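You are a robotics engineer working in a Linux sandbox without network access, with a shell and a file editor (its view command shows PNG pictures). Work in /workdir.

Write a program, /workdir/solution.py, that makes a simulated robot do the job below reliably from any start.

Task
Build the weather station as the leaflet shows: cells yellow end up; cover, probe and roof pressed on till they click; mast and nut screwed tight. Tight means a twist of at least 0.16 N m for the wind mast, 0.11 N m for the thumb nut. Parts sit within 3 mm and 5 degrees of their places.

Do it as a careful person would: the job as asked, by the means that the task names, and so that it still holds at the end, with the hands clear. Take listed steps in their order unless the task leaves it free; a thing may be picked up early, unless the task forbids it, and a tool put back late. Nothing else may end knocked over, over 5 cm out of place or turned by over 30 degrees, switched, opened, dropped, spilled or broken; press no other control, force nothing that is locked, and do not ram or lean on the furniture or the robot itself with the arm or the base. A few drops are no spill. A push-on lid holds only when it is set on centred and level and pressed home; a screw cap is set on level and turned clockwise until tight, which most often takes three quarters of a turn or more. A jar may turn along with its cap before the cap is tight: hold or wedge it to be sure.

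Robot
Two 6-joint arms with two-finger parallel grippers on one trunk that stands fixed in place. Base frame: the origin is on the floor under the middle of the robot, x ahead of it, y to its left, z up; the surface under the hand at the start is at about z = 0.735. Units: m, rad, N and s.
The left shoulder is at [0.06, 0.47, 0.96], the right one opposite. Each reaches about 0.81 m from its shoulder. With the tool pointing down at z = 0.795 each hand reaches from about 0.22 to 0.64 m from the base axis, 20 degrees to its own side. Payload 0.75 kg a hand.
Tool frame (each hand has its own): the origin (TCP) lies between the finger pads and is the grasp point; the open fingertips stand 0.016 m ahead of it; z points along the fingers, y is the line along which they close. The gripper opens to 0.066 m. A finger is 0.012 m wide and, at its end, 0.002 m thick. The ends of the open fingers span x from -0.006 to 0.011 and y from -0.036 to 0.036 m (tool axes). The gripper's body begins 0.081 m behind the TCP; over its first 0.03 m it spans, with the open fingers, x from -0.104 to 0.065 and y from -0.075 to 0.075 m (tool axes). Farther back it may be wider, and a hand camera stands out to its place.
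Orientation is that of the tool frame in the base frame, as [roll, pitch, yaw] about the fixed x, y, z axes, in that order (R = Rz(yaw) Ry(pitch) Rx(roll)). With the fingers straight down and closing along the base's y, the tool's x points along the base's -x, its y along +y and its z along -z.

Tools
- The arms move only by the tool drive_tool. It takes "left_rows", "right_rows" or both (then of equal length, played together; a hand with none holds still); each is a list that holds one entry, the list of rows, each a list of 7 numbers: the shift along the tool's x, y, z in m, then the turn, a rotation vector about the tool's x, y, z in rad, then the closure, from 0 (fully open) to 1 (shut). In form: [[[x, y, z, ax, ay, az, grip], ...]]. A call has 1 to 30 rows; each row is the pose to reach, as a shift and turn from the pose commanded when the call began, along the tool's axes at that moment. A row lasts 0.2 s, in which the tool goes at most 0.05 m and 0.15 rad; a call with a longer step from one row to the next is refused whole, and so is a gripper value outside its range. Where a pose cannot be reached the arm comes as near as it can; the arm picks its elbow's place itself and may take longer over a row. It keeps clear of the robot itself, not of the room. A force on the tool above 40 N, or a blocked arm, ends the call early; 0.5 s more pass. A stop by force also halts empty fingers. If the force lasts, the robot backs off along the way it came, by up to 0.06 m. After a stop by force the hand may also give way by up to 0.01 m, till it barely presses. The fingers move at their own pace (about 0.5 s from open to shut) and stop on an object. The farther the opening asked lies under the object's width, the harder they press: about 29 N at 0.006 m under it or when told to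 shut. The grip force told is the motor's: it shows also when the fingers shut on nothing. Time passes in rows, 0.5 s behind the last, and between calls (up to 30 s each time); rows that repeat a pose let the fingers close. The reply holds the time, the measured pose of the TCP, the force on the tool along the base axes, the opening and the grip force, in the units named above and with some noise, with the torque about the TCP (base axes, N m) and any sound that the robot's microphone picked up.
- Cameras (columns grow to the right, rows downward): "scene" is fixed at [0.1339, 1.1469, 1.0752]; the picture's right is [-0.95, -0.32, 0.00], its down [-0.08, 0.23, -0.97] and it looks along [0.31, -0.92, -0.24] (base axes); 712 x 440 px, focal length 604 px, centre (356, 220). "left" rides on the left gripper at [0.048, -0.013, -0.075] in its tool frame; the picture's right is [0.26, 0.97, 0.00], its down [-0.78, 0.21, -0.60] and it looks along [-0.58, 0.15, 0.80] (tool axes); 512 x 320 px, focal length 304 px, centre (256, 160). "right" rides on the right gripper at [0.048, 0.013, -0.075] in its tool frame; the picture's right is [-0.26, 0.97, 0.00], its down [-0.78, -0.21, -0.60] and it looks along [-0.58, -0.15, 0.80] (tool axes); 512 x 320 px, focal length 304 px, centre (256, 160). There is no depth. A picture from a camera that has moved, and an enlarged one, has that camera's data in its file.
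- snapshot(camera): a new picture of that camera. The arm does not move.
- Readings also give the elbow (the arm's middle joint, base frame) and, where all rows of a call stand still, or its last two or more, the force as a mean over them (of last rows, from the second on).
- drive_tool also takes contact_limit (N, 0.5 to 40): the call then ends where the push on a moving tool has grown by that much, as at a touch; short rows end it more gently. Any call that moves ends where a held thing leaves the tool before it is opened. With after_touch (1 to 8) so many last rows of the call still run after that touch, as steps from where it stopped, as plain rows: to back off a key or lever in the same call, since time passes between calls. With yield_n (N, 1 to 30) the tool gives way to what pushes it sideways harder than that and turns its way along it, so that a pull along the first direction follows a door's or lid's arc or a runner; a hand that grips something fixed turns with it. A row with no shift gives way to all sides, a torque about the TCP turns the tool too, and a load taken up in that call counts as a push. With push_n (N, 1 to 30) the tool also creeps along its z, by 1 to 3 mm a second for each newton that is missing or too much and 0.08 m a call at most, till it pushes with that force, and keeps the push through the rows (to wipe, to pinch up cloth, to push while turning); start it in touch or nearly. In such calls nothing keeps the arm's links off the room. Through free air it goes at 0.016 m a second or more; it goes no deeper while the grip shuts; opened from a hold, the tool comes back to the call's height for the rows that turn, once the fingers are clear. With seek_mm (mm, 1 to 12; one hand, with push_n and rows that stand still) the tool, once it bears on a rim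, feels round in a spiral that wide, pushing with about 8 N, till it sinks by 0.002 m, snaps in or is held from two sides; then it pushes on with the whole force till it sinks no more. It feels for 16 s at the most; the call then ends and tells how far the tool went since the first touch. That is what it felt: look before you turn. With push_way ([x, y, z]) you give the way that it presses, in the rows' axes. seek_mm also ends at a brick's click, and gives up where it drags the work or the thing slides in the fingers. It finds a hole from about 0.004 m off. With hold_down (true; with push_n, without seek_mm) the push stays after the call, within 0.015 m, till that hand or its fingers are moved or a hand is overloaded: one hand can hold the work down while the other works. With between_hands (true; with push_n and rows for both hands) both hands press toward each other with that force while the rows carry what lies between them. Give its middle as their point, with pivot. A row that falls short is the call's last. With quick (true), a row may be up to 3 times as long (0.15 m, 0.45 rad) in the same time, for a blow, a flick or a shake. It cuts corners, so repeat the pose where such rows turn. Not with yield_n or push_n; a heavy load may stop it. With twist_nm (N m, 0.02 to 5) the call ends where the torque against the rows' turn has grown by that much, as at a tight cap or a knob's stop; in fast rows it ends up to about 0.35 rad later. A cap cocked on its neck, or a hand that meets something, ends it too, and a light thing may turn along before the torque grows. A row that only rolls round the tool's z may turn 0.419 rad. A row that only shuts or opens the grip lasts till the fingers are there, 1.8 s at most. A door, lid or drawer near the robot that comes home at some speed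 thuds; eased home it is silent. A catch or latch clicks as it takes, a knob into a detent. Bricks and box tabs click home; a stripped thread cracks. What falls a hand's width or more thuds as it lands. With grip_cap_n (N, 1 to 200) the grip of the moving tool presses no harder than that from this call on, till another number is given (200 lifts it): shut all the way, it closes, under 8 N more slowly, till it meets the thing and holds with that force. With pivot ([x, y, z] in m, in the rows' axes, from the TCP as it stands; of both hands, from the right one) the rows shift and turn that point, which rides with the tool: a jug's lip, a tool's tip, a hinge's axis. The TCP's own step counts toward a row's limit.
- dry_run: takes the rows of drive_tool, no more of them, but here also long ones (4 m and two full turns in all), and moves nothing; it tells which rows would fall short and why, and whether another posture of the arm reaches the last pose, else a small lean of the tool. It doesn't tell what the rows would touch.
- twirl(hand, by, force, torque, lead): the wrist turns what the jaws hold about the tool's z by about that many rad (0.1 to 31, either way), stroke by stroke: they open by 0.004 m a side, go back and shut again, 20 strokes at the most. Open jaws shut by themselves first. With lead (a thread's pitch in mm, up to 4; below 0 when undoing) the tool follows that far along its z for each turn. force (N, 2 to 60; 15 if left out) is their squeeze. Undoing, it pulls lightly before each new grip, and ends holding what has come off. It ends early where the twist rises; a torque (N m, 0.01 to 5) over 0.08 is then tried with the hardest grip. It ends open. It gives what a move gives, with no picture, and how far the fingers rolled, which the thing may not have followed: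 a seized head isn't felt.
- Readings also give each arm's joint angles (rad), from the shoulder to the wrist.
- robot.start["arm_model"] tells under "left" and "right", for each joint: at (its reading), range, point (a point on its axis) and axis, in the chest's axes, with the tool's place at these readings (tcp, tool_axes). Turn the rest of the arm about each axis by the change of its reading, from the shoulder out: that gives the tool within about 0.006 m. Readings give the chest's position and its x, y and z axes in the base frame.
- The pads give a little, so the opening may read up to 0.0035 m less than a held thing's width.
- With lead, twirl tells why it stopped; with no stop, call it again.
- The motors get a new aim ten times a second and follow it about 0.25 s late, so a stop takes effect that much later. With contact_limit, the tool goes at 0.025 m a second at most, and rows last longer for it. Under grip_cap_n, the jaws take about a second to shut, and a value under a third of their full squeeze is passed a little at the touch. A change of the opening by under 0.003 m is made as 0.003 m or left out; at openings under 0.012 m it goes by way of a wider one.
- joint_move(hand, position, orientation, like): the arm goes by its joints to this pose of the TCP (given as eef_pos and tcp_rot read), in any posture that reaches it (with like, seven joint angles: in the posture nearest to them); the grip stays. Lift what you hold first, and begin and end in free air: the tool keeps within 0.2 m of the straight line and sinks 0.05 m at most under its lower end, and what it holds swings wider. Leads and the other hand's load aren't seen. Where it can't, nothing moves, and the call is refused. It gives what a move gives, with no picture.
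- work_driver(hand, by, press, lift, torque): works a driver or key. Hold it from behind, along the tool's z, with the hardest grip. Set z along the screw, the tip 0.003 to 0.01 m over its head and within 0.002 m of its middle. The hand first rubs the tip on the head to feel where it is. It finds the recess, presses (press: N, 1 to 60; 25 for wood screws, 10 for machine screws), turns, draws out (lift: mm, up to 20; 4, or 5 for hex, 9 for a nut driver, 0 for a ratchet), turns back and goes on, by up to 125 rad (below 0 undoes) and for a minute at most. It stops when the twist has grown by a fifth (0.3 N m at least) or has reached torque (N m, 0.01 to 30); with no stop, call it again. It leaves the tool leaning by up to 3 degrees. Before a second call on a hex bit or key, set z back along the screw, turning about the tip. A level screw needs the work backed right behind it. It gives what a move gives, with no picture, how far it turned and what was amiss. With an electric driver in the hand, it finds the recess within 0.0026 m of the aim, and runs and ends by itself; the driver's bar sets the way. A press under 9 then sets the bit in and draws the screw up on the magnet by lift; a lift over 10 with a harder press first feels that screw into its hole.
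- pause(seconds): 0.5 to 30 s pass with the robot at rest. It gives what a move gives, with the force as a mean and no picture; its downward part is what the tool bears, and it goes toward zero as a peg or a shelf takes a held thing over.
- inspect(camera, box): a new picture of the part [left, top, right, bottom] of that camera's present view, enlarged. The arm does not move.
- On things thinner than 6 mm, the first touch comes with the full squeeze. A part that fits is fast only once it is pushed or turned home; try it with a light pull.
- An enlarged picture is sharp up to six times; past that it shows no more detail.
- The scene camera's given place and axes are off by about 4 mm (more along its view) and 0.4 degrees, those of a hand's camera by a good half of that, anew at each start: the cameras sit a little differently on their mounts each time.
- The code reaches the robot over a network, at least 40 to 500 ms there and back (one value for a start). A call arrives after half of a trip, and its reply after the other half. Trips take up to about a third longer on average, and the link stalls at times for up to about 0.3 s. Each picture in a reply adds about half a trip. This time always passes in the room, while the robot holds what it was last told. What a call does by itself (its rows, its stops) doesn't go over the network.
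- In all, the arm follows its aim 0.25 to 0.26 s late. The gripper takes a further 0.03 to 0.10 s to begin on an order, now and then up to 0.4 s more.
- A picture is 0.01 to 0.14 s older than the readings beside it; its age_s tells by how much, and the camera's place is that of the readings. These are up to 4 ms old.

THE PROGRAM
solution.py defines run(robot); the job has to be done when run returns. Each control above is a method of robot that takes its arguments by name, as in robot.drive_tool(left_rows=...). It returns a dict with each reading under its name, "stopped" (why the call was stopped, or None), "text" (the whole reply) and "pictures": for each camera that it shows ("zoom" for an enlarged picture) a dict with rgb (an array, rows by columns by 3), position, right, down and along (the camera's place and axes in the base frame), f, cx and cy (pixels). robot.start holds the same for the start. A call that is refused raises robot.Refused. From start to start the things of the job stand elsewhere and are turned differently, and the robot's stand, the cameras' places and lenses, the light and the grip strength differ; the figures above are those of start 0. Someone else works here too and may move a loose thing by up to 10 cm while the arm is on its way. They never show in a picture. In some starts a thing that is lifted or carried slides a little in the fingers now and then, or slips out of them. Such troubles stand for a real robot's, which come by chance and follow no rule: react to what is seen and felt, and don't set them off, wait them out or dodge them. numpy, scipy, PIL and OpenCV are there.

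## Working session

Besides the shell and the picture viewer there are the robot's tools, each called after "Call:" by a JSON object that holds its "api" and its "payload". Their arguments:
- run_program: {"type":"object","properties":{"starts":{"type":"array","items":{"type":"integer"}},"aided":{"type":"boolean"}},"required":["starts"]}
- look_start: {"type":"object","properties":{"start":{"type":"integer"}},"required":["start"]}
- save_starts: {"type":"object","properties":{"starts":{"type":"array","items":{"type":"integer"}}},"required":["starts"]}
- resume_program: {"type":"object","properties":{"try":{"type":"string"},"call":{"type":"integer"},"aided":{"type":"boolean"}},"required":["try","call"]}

Start 0 reads:
clock: 0.0
left_eef_pos: [0.411, 0.2642, 1.002]
left_tcp_rot: [3.133, -0.014, 3.14]
left_ft_force: [0.0, -1.0, -0.4]
left_torque: [0.01, -0.02, 0.02]
left_width: 0.066
left_grip_force: 0.1
left_joint angles: [0.531, 0.183, 0.0, 1.529, 0.0, 1.445, 0.527]
left_elbow: [0.1569, 0.4131, 1.2441]
right_eef_pos: [0.2781, -0.0755, 1.0788]
right_tcp_rot: [-3.127, -0.007, -3.136]
right_ft_force: [-0.3, 0.5, 0.1]
right_torque: [0.03, -0.01, 0.02]
right_width: 0.066
right_grip_force: 0.0
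right_joint angles: [1.066, 0.354, 0.0, 1.025, 0.0, 1.78, 1.061]
right_elbow: [0.137, -0.3299, 1.2209]
chest position: [0.0001, -0.0001, 0.96]
chest axes: [[1.0, 0.0004, 0.0], [-0.0004, 1.0, 0.0], [0.0, 0.0, 1.0]]
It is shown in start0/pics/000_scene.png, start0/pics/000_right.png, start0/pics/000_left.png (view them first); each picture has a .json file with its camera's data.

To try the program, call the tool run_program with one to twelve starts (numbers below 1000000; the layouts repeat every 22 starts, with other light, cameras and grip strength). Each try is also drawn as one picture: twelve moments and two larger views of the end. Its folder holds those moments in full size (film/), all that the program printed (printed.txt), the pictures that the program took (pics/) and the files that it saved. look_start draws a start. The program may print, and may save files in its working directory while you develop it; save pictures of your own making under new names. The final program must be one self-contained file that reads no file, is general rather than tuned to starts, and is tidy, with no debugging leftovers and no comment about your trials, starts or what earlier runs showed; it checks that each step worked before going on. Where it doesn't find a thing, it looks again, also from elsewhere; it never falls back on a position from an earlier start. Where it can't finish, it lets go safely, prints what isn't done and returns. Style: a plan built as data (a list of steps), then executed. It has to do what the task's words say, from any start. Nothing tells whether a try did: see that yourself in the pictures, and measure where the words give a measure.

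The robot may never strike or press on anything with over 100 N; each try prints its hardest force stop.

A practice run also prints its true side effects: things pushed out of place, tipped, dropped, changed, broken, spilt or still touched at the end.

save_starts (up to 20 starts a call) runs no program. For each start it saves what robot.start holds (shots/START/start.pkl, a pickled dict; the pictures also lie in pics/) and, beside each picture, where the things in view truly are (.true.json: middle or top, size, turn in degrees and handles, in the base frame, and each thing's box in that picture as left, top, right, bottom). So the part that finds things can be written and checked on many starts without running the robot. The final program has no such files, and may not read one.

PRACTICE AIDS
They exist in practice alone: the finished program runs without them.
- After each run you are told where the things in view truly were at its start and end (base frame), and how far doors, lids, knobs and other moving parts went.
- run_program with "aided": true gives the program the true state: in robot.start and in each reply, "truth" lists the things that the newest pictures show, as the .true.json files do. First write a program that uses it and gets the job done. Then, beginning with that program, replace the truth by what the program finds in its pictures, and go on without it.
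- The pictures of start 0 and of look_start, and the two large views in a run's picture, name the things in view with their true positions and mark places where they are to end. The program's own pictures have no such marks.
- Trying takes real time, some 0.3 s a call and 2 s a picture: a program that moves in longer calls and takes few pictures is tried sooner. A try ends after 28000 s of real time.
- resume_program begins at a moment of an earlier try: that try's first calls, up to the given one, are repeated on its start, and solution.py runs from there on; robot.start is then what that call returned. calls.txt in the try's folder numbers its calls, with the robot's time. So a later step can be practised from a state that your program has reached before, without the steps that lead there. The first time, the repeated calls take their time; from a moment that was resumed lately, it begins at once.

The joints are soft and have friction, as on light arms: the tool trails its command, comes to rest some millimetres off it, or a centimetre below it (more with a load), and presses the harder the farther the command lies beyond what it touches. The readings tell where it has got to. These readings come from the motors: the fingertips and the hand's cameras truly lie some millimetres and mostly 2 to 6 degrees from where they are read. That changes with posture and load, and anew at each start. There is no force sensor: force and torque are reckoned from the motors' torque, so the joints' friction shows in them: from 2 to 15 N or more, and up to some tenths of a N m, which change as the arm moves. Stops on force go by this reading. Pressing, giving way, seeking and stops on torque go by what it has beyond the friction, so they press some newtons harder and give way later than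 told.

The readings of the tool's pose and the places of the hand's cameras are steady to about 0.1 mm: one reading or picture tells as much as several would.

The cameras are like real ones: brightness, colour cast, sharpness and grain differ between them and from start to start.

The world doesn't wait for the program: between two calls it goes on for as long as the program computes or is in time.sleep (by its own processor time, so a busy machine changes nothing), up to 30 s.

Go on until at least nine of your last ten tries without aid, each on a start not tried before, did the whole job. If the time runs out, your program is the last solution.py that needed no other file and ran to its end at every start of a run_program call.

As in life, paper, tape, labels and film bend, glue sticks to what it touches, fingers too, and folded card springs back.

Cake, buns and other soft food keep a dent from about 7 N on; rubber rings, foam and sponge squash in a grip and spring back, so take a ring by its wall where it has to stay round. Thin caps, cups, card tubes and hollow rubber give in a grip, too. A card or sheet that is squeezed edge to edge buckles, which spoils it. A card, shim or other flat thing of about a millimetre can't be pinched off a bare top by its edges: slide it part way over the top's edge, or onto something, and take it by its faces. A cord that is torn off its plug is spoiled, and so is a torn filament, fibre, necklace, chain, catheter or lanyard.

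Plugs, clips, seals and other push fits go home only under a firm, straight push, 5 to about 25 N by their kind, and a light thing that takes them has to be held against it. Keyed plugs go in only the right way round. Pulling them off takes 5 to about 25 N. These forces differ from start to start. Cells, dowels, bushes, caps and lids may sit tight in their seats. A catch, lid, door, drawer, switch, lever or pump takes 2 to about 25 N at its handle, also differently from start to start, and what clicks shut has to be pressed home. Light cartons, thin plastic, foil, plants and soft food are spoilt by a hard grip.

```bash
cd /workdir; ls -laR . | head -50; cat start0/pics/*.json; nproc; free -g; python3 -V
```

```text
.:
total 16
drwxr-xr-x  4 agent agent 4096 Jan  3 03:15 .
drwxr-xr-x 22 root  root  4096 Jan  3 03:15 ..
drwxr-xr-x  2 agent agent 4096 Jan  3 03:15 pics
drwxr-xr-x  3 agent agent 4096 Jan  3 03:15 start0

./pics:
total 8
drwxr-xr-x 2 agent agent 4096 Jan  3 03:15 .
drwxr-xr-x 4 agent agent 4096 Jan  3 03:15 ..

./start0:
total 12
drwxr-xr-x 3 agent agent 4096 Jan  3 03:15 .
drwxr-xr-x 4 agent agent 4096 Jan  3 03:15 ..
drwxr-xr-x 2 agent agent 4096 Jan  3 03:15 pics

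./start0/pics:
total 1040
drwxr-xr-x 2 agent agent   4096 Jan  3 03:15 .
drwxr-xr-x 3 agent agent   4096 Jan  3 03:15 ..
-rw-r--r-- 1 agent agent    198 Jan  1  1970 000_left.json
-rw-r--r-- 1 agent agent 235892 Jan  1  1970 000_left.png
-rw-r--r-- 1 agent agent    199 Jan  1  1970 000_right.json
-rw-r--r-- 1 agent agent 248972 Jan  1  1970 000_right.png
-rw-r--r-- 1 agent agent    197 Jan  1  1970 000_scene.json
-rw-r--r-- 1 agent agent 554384 Jan  1  1970 000_scene.png
{"position": [0.3647, 0.2518, 1.0777], "right": [-0.2542, 0.9671, 0.0111], "down": [0.7838, 0.1993, 0.5883], "along": [0.5666, 0.1582, -0.8086], "f": 303.8, "cx": 256.0, "cy": 160.0, "age_s": 0.028}{"position": [0.2294, -0.0629, 1.1531], "right": [0.2512, 0.9678, -0.0161], "down": [0.7808, -0.1927, 0.5943], "along": [0.572, -0.1619, -0.804], "f": 303.8, "cx": 256.0, "cy": 160.0, "age_s": 0.024}{"position": [0.1339, 1.1469, 1.0752], "right": [-0.9485, -0.3167, 0.0], "down": [-0.0757, 0.2266, -0.971], "along": [0.3075, -0.921, -0.2389], "f": 604.4, "cx": 356.0, "cy": 220.0, "age_s": 0.052}2
               total        used        free      shared  buff/cache   available
Mem:               3           0           3           0           0           3
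Swap:              0           0           0
Python 3.13.15
```

View /workdir/start0/pics/000_scene.png

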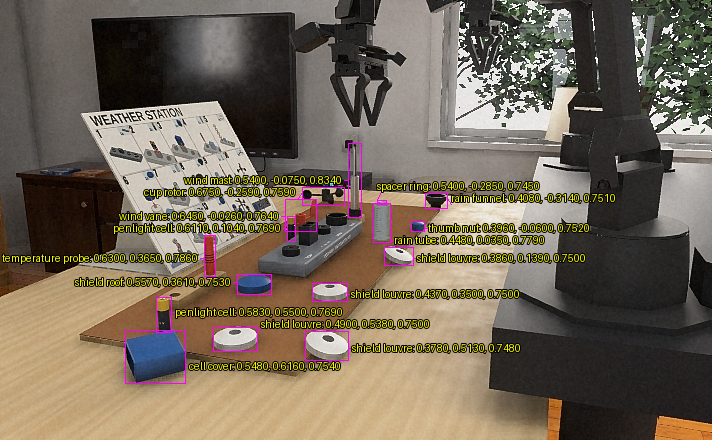

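View /workdir/start0/pics/000_right.png

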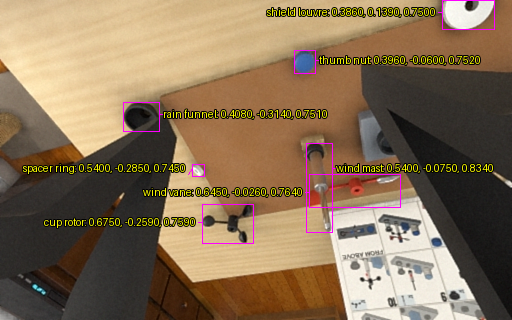

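View /workdir/start0/pics/000_left.png

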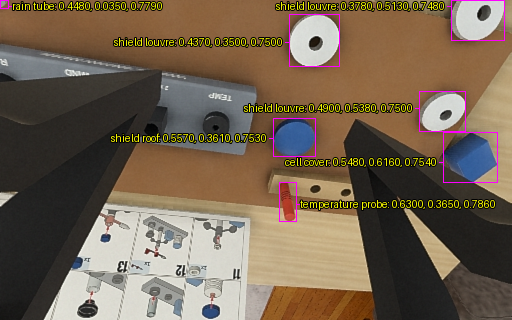

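Call:
{"api": "save_starts", "payload": {"starts": [0,1,2,3,4,5,6,7,8,9,10,11,12,13,14,15,16,17,18,19]}}

```text
shots/0: start.pkl, pics/000_scene.true.json, pics/000_right.true.json, pics/000_left.true.json
shots/1: start.pkl, pics/000_scene.true.json, pics/000_right.true.json, pics/000_left.true.json
shots/2: start.pkl, pics/000_scene.true.json, pics/000_right.true.json, pics/000_left.true.json
shots/3: start.pkl, pics/000_scene.true.json, pics/000_right.true.json, pics/000_left.true.json
shots/4: start.pkl, pics/000_scene.true.json, pics/000_right.true.json, pics/000_left.true.json
shots/5: start.pkl, pics/000_scene.true.json, pics/000_right.true.json, pics/000_left.true.json
shots/6: start.pkl, pics/000_scene.true.json, pics/000_right.true.json, pics/000_left.true.json
shots/7: start.pkl, pics/000_scene.true.json, pics/000_right.true.json, pics/000_left.true.json
shots/8: start.pkl, pics/000_scene.true.json, pics/000_right.true.json, pics/000_left.true.json
shots/9: start.pkl, pics/000_scene.true.json, pics/000_right.true.json, pics/000_left.true.json
shots/10: start.pkl, pics/000_scene.true.json, pics/000_right.true.json, pics/000_left.true.json
shots/11: start.pkl, pics/000_scene.true.json, pics/000_right.true.json, pics/000_left.true.json
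shots/12: start.pkl, pics/000_scene.true.json, pics/000_right.true.json, pics/000_left.true.json
shots/13: start.pkl, pics/000_scene.true.json, pics/000_right.true.json, pics/000_left.true.json
shots/14: start.pkl, pics/000_scene.true.json, pics/000_right.true.json, pics/000_left.true.json
shots/15: start.pkl, pics/000_scene.true.json, pics/000_right.true.json, pics/000_left.true.json
shots/16: start.pkl, pics/000_scene.true.json, pics/000_right.true.json, pics/000_left.true.json
shots/17: start.pkl, pics/000_scene.true.json, pics/000_right.true.json, pics/000_left.true.json
shots/18: start.pkl, pics/000_scene.true.json, pics/000_right.true.json, pics/000_left.true.json
shots/19: start.pkl, pics/000_scene.true.json, pics/000_right.true.json, pics/000_left.true.json
```

```bash
cd /workdir; cat > solution.py <<'E'
def run(robot):
    s = robot.start
    for k,v in s.items():
        if k not in ('pictures',): print(k, ':', v)
    r = robot.inspect(camera='scene', box=[70,90,270,290])
    print(r['text'])
    r = robot.inspect(camera='scene', box=[250,140,450,290])
    r = robot.inspect(camera='scene', box=[110,250,370,400])
    r = robot.inspect(camera='right', box=[320,180,512,320])
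    r = robot.inspect(camera='left', box=[40,190,260,320])
    r = robot.inspect(camera='left', box=[0,40,260,170])
    print({k:v for k,v in r['pictures']['zoom'].items() if k!='rgb'}, r['pictures']['zoom']['rgb'].shape)
E
```

```text
(no output)
```

Call:
{"api": "run_program", "payload": {"starts": [0], "aided": true}}

```text
start 0: the program ran to its end; ended at 1 s after 6 calls; force stops 0; side effects: none; picture: runs/002_start0/film.png
truly, at the start (base frame, m): penlight cell middle [0.611, 0.104, 0.769], turned 56.0 degrees; penlight cell middle [0.583, 0.55, 0.769], turned -136.0 degrees; shield louvre middle [0.386, 0.139, 0.75], turned 74.0 degrees; shield louvre middle [0.378, 0.513, 0.748], turned 134.0 degrees; shield louvre middle [0.437, 0.35, 0.75], turned -40.0 degrees; shield louvre middle [0.49, 0.538, 0.75], turned -93.0 degrees; rain tube middle [0.448, 0.035, 0.779], turned -173.0 degrees; rain funnel middle [0.408, -0.314, 0.751], turned 87.0 degrees; cup rotor middle [0.675, -0.259, 0.759], turned 128.0 degrees; spacer ring middle [0.54, -0.285, 0.745], turned -169.0 degrees; wind vane middle [0.645, -0.026, 0.764], turned -90.0 degrees; cell cover middle [0.548, 0.616, 0.754], turned -40.0 degrees; temperature probe middle [0.63, 0.365, 0.786], turned -90.0 degrees; shield roof middle [0.557, 0.361, 0.753], turned 121.0 degrees; wind mast middle [0.54, -0.075, 0.834], turned -90.0 degrees; thumb nut middle [0.396, -0.06, 0.752], turned 40.0 degrees
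truly, at the end (base frame, m): penlight cell middle [0.611, 0.104, 0.769], turned 56.0 degrees; penlight cell middle [0.583, 0.55, 0.769], turned -136.0 degrees; shield louvre middle [0.386, 0.139, 0.75], turned 74.0 degrees; shield louvre middle [0.378, 0.513, 0.748], turned 134.0 degrees; shield louvre middle [0.437, 0.35, 0.75], turned -40.0 degrees; shield louvre middle [0.49, 0.538, 0.75], turned -93.0 degrees; rain tube middle [0.448, 0.035, 0.779], turned -173.0 degrees; rain funnel middle [0.408, -0.314, 0.751], turned 87.0 degrees; cup rotor middle [0.675, -0.259, 0.759], turned 128.0 degrees; spacer ring middle [0.54, -0.285, 0.745], turned -169.0 degrees; wind vane middle [0.645, -0.026, 0.764], turned -90.0 degrees; cell cover middle [0.548, 0.616, 0.754], turned -40.0 degrees; temperature probe middle [0.63, 0.365, 0.786], turned -90.0 degrees; shield roof middle [0.557, 0.361, 0.753], turned 121.0 degrees; wind mast middle [0.54, -0.075, 0.834], turned -90.0 degrees; thumb nut middle [0.396, -0.06, 0.752], turned 40.0 degrees
 0.754], 'size': [0.047, 0.028, 0.055], 'yaw': -40.0, 'tilt': 90, 'foot_top_z': [0.735, 0.772]}, {'name': 'temperature probe', 'centre': [0.63, 0.365, 0.786], 'size': [0.014, 0.014, 0.072], 'yaw': -90.0, 'tilt': 0, 'foot_top_z': [0.75, 0.822]}, {'name': 'shield roof', 'centre': [0.557, 0.361, 0.753], 'size': [0.052, 0.052, 0.019], 'yaw': 121.0, 'tilt': 0, 'foot_top_z': [0.744, 0.763]}, {'name': 'wind mast', 'centre': [0.54, -0.075, 0.834], 'size': [0.028, 0.028, 0.17], 'yaw': -90.0, 'tilt': 0, 'foot_top_z': [0.749, 0.919]}, {'name': 'thumb nut', 'centre': [0.396, -0.06, 0.752], 'size': [0.026, 0.026, 0.016], 'yaw': 40.0, 'tilt': 0, 'foot_top_z': [0.744, 0.76]}]
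arm_model : {'left': {'at': [0.53041, 0.18291, 0.0, 1.52978, -0.00035, 1.44566, 0.52726], 'range': [[-3.05433, 3.05433], [-1.81514, 1.22173], [0.0, 0.0], [0.03491, 3.10669], [-3.05433, 3.05433], [-1.8326, 2.19911], [-3.05433, 3.05433]], 'point': [[0.06, 0.47, -0.048], [0.06, 0.47, 0.0], [0.06, 0.47, 0.0], [0.1576, 0.4128, 0.2842], [0.3284, 0.3126, 0.2559], [0.4138, 0.2625, 0.2418], [0.4123, 0.2634, 0.137]], 'axis': [[0.0, 0.0, -1.0], [0.5059, 0.8626, 0.0], [0.0, 0.0, 0.0], [0.5059, 0.8626, 0.0], [-0.8539, 0.5008, 0.1413], [0.5059, 0.8626, 0.0003], [0.0142, -0.0087, 0.9999]], 'slides': [False, False, False, False, False, False, False], 'tcp': [0.411, 0.2643, 0.0421], 'tool_axes': [[-0.9999, 0.0024, 0.0134], [0.0025, 1.0, 0.0086], [-0.0134, 0.0087, -0.9999]]}, 'right': {'at': [1.0657, 0.35343, 0.0, 1.02433, 0.00035, 1.78041, 1.06046], 'range': [[-3.05433, 3.05433], [-1.81514, 1.22173], [0.0, 0.0], [0.03491, 3.10669], [-3.05433, 3.05433], [-1.8326, 2.19911], [-3.05433, 3.05433]], 'point': [[0.06, -0.47, -0.0481], [0.06, -0.47, 0.0], [0.06, -0.47, 0.0], [0.1373, -0.3302, 0.2608], [0.2323, -0.1585, 0.2992], [0.2798, -0.0726, 0.3184], [0.2789, -0.0741, 0.2136]], 'axis': [[0.0, 0.0, 1.0], [-0.8751, 0.484, 0.0], [0.0, 0.0, 0.0], [-0.8751, 0.484, 0.0], [0.475, 0.8589, 0.1917], [-0.8751, 0.4839, 0.0003], [-0.0083, -0.0144, -0.9999]], 'slides': [False, False, False, False, False, False, False], 'tcp': [0.2782, -0.0754, 0.1186], 'tool_axes': [[-1.0, -0.0044, 0.0076], [-0.0045, 0.9999, -0.0143], [-0.0075, -0.0144, -0.9999]]}}
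2.20 times; it has an f, cx and cy of its own
{'position': array([0.3643, 0.2516, 1.0776]), 'right': array([-0.2539,  0.9672,  0.0087]), 'down': array([0.7846, 0.2007, 0.5867]), 'along': array([ 0.5656,  0.1558, -0.8098]), 'f': 598.2, 'cx': 504.1, 'cy': 268.3, 'age_s': 0.055} (320, 512, 3)
```

```bash
cd /workdir; ls -R runs | head -50; cat runs/002_start0/printed.txt; cat runs/002_start0/calls.txt; ls shots/0 shots/0/pics; cat shots/0/pics/000_scene.true.json
```

```text
runs:
002_start0

runs/002_start0:
calls.txt
film
film.png
pics
printed.txt
solution.py

runs/002_start0/film:
00_0s.png
01_0s.png
02_0s.png
03_0s.png
04_0s.png
05_0s.png
06_1s.png
07_1s.png
08_1s.png
09_1s.png
10_1s.png
11_1s.png

runs/002_start0/pics:
000_left.json
000_left.png
000_right.json
000_right.png
000_scene.json
000_scene.png
001_zoom.json
001_zoom.png
002_zoom.json
002_zoom.png
003_zoom.json
003_zoom.png
004_zoom.json
004_zoom.png
005_zoom.json
005_zoom.png
006_zoom.json
006_zoom.png
stopped : None
text : clock: 0.0
left_eef_pos: [0.411, 0.2642, 1.002]
left_tcp_rot: [3.133, -0.014, 3.14]
left_ft_force: [0.0, -1.0, -0.4]
left_torque: [0.01, -0.02, 0.02]
left_width: 0.066
left_grip_force: 0.1
left_joint angles: [0.531, 0.183, 0.0, 1.529, 0.0, 1.445, 0.527]
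left_elbow: [0.1569, 0.4131, 1.2441]
right_eef_pos: [0.2781, -0.0755, 1.0788]
right_tcp_rot: [-3.127, -0.007, -3.136]
right_ft_force: [-0.3, 0.5, 0.1]
right_torque: [0.03, -0.01, 0.02]
right_width: 0.066
right_grip_force: 0.0
right_joint angles: [1.066, 0.354, 0.0, 1.025, 0.0, 1.78, 1.061]
right_elbow: [0.137, -0.3299, 1.2209]
chest position: [0.0001, -0.0001, 0.96]
chest axes: [[1.0, 0.0004, 0.0], [-0.0004, 1.0, 0.0], [0.0, 0.0, 1.0]]
clock : 0.0
left_eef_pos : [0.411, 0.2642, 1.002]
left_tcp_rot : [3.133, -0.014, 3.14]
left_ft_force : [0.0, -1.0, -0.4]
left_torque : [0.01, -0.02, 0.02]
left_width : 0.066
left_grip_force : 0.1
left_joint angles : [0.531, 0.183, 0.0, 1.529, 0.0, 1.445, 0.527]
left_elbow : [0.1569, 0.4131, 1.2441]
right_eef_pos : [0.2781, -0.0755, 1.0788]
right_tcp_rot : [-3.127, -0.007, -3.136]
right_ft_force : [-0.3, 0.5, 0.1]
right_torque : [0.03, -0.01, 0.02]
right_width : 0.066
right_grip_force : 0.0
right_joint angles : [1.066, 0.354, 0.0, 1.025, 0.0, 1.78, 1.061]
right_elbow : [0.137, -0.3299, 1.2209]
chest position : [0.0001, -0.0001, 0.96]
chest axes : [[1.0, 0.0004, 0.0], [-0.0004, 1.0, 0.0], [0.0, 0.0, 1.0]]
truth : [{'name': 'penlight cell', 'centre': [0.611, 0.104, 0.769], 'size': [0.014, 0.014, 0.05], 'yaw': 56.0, 'tilt': 0, 'foot_top_z': [0.744, 0.794]}, {'name': 'penlight cell', 'centre': [0.583, 0.55, 0.769], 'size': [0.014, 0.014, 0.05], 'yaw': -136.0, 'tilt': 0, 'foot_top_z': [0.744, 0.794]}, {'name': 'shield louvre', 'centre': [0.386, 0.139, 0.75], 'size': [0.052, 0.052, 0.013], 'yaw': 74.0, 'tilt': 19, 'foot_top_z': [0.733, 0.766]}, {'name': 'shield louvre', 'centre': [0.378, 0.513, 0.748], 'size': [0.052, 0.052, 0.013], 'yaw': 134.0, 'tilt': 15, 'foot_top_z': [0.732, 0.763]}, {'name': 'shield louvre', 'centre': [0.437, 0.35, 0.75], 'size':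 [0.052, 0.052, 0.013], 'yaw': -40.0, 'tilt': 0, 'foot_top_z': [0.744, 0.757]}, {'name': 'shield louvre', 'centre': [0.49, 0.538, 0.75], 'size': [0.052, 0.052, 0.013], 'yaw': -93.0, 'tilt': 0, 'foot_top_z': [0.744, 0.757]}, {'name': 'rain tube', 'centre': [0.448, 0.035, 0.779], 'size': [0.034, 0.034, 0.07], 'yaw': -173.0, 'tilt': 0, 'foot_top_z': [0.744, 0.814]}, {'name': 'rain funnel', 'centre': [0.408, -0.314, 0.751], 'size': [0.052, 0.052, 0.032], 'yaw': 87.0, 'tilt': 0, 'foot_top_z': [0.735, 0.767]}, {'name': 'cup rotor', 'centre': [0.675, -0.259, 0.759], 'size': [0.1, 0.111, 0.03], 'yaw': 128.0, 'tilt': 0, 'foot_top_z': [0.744, 0.774]}, {'name': 'spacer ring', 'centre': [0.54, -0.285, 0.745], 'size': [0.022, 0.022, 0.008], 'yaw': -169.0, 'tilt': 40, 'foot_top_z': [0.733, 0.756]}, {'name': 'wind vane', 'centre': [0.645, -0.026, 0.764], 'size': [0.164, 0.022, 0.04], 'yaw': -90.0, 'tilt': 0, 'foot_top_z': [0.744, 0.784]}, {'name': 'cell cover', 'centre': [0.548, 0.616, 0.754], 'size': [0.047, 0.028, 0.055], 'yaw': -40.0, 'tilt': 90, 'foot_top_z': [0.735, 0.772]}, {'name': 'temperature probe', 'centre': [0.63, 0.365, 0.786], 'size': [0.014, 0.014, 0.072], 'yaw': -90.0, 'tilt': 0, 'foot_top_z': [0.75, 0.822]}, {'name': 'shield roof', 'centre': [0.557, 0.361, 0.753], 'size': [0.052, 0.052, 0.019], 'yaw': 121.0, 'tilt': 0, 'foot_top_z': [0.744, 0.763]}, {'name': 'wind mast', 'centre': [0.54, -0.075, 0.834], 'size': [0.028, 0.028, 0.17], 'yaw': -90.0, 'tilt': 0, 'foot_top_z': [0.749, 0.919]}, {'name': 'thumb nut', 'centre': [0.396, -0.06, 0.752], 'size': [0.026, 0.026, 0.016], 'yaw': 40.0, 'tilt': 0, 'foot_top_z': [0.744, 0.76]}]
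arm_model : {'left': {'at': [0.53041, 0.18291, 0.0, 1.52978, -0.00035, 1.44566, 0.52726], 'range': [[-3.05433, 3.05433], [-1.81514, 1.22173], [0.0, 0.0], [0.03491, 3.10669], [-3.05433, 3.05433], [-1.8326, 2.19911], [-3.05433, 3.05433]], 'point': [[0.06, 0.47, -0.048], [0.06, 0.47, 0.0], [0.06, 0.47, 0.0], [0.1576, 0.4128, 0.2842], [0.3284, 0.3126, 0.2559], [0.4138, 0.2625, 0.2418], [0.4123, 0.2634, 0.137]], 'axis': [[0.0, 0.0, -1.0], [0.5059, 0.8626, 0.0], [0.0, 0.0, 0.0], [0.5059, 0.8626, 0.0], [-0.8539, 0.5008, 0.1413], [0.5059, 0.8626, 0.0003], [0.0142, -0.0087, 0.9999]], 'slides': [False, False, False, False, False, False, False], 'tcp': [0.411, 0.2643, 0.0421], 'tool_axes': [[-0.9999, 0.0024, 0.0134], [0.0025, 1.0, 0.0086], [-0.0134, 0.0087, -0.9999]]}, 'right': {'at': [1.0657, 0.35343, 0.0, 1.02433, 0.00035, 1.78041, 1.06046], 'range': [[-3.05433, 3.05433], [-1.81514, 1.22173], [0.0, 0.0], [0.03491, 3.10669], [-3.05433, 3.05433], [-1.8326, 2.19911], [-3.05433, 3.05433]], 'point': [[0.06, -0.47, -0.0481], [0.06, -0.47, 0.0], [0.06, -0.47, 0.0], [0.1373, -0.3302, 0.2608], [0.2323, -0.1585, 0.2992], [0.2798, -0.0726, 0.3184], [0.2789, -0.0741, 0.2136]], 'axis': [[0.0, 0.0, 1.0], [-0.8751, 0.484, 0.0], [0.0, 0.0, 0.0], [-0.8751, 0.484, 0.0], [0.475, 0.8589, 0.1917], [-0.8751, 0.4839, 0.0003], [-0.0083, -0.0144, -0.9999]], 'slides': [False, False, False, False, False, False, False], 'tcp': [0.2782, -0.0754, 0.1186], 'tool_axes': [[-1.0, -0.0044, 0.0076], [-0.0045, 0.9999, -0.0143], [-0.0075, -0.0144, -0.9999]]}}
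2.20 times; it has an f, cx and cy of its own
{'position': array([0.3643, 0.2516, 1.0776]), 'right': array([-0.2539,  0.9672,  0.0087]), 'down': array([0.7846, 0.2007, 0.5867]), 'along': array([ 0.5656,  0.1558, -0.8098]), 'f': 598.2, 'cx': 504.1, 'cy': 268.3, 'age_s': 0.055} (320, 512, 3)
1 0.1 s inspect
2 0.1 s inspect
3 0.2 s inspect
4 0.3 s inspect
5 0.4 s inspect
6 0.5 s inspect
shots/0:
pics
start.pkl

shots/0/pics:
000_left.json
000_left.png
000_left.true.json
000_right.json
000_right.png
000_right.true.json
000_scene.json
000_scene.png
000_scene.true.json
{"time_s": 0.0, "things": [{"name": "penlight cell", "centre": [0.611, 0.104, 0.769], "size": [0.014, 0.014, 0.05], "yaw": 56.0, "tilt": 0, "foot_top_z": [0.744, 0.794], "box": [287, 216, 295, 241]}, {"name": "penlight cell", "centre": [0.583, 0.55, 0.769], "size": [0.014, 0.014, 0.05], "yaw": -136.0, "tilt": 0, "foot_top_z": [0.744, 0.794], "box": [156, 297, 171, 332]}, {"name": "shield louvre", "centre": [0.386, 0.139, 0.75], "size": [0.052, 0.052, 0.013], "yaw": 74.0, "tilt": 19, "foot_top_z": [0.733, 0.766], "box": [384, 247, 413, 265]}, {"name": "shield louvre", "centre": [0.378, 0.513, 0.748], "size": [0.052, 0.052, 0.013], "yaw": 134.0, "tilt": 15, "foot_top_z": [0.732, 0.763], "box": [305, 331, 348, 360]}, {"name": "shield louvre", "centre": [0.437, 0.35, 0.75], "size": [0.052, 0.052, 0.013], "yaw": -40.0, "tilt": 0, "foot_top_z": [0.744, 0.757], "box": [312, 283, 347, 301]}, {"name": "shield louvre", "centre": [0.49, 0.538, 0.75], "size": [0.052, 0.052, 0.013], "yaw": -93.0, "tilt": 0, "foot_top_z": [0.744, 0.757], "box": [213, 327, 257, 351]}, {"name": "rain tube", "centre": [0.448, 0.035, 0.779], "size": [0.034, 0.034, 0.07], "yaw": -173.0, "tilt": 0, "foot_top_z": [0.744, 0.814], "box": [373, 203, 390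, 242]}, {"name": "rain funnel", "centre": [0.408, -0.314, 0.751], "size": [0.052, 0.052, 0.032], "yaw": 87.0, "tilt": 0, "foot_top_z": [0.735, 0.767], "box": [425, 193, 447, 208]}, {"name": "cup rotor", "centre": [0.675, -0.259, 0.759], "size": [0.1, 0.111, 0.03], "yaw": 128.0, "tilt": 0, "foot_top_z": [0.744, 0.774], "box": [302, 187, 344, 205]}, {"name": "spacer ring", "centre": [0.54, -0.285, 0.745], "size": [0.022, 0.022, 0.008], "yaw": -169.0, "tilt": 40, "foot_top_z": [0.733, 0.756], "box": [377, 200, 386, 204]}, {"name": "wind vane", "centre": [0.645, -0.026, 0.764], "size": [0.164, 0.022, 0.04], "yaw": -90.0, "tilt": 0, "foot_top_z": [0.744, 0.784], "box": [285, 199, 316, 231]}, {"name": "cell cover", "centre": [0.548, 0.616, 0.754], "size": [0.047, 0.028, 0.055], "yaw": -40.0, "tilt": 90, "foot_top_z": [0.735, 0.772], "box": [125, 330, 185, 383]}, {"name": "temperature probe", "centre": [0.63, 0.365, 0.786], "size": [0.014, 0.014, 0.072], "yaw": -90.0, "tilt": 0, "foot_top_z": [0.75, 0.822], "box": [204, 235, 215, 276]}, {"name": "shield roof", "centre": [0.557, 0.361, 0.753], "size": [0.052, 0.052, 0.019], "yaw": 121.0, "tilt": 0, "foot_top_z": [0.744, 0.763], "box": [237, 274, 271, 294]}, {"name": "wind mast", "centre": [0.54, -0.075, 0.834], "size": [0.028, 0.028, 0.17], "yaw": -90.0, "tilt": 0, "foot_top_z": [0.749, 0.919], "box": [348, 143, 361, 217]}, {"name": "thumb nut", "centre": [0.396, -0.06, 0.752], "size": [0.026, 0.026, 0.016], "yaw": 40.0, "tilt": 0, "foot_top_z": [0.744, 0.76], "box": [411, 221, 424, 231]}]}
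```

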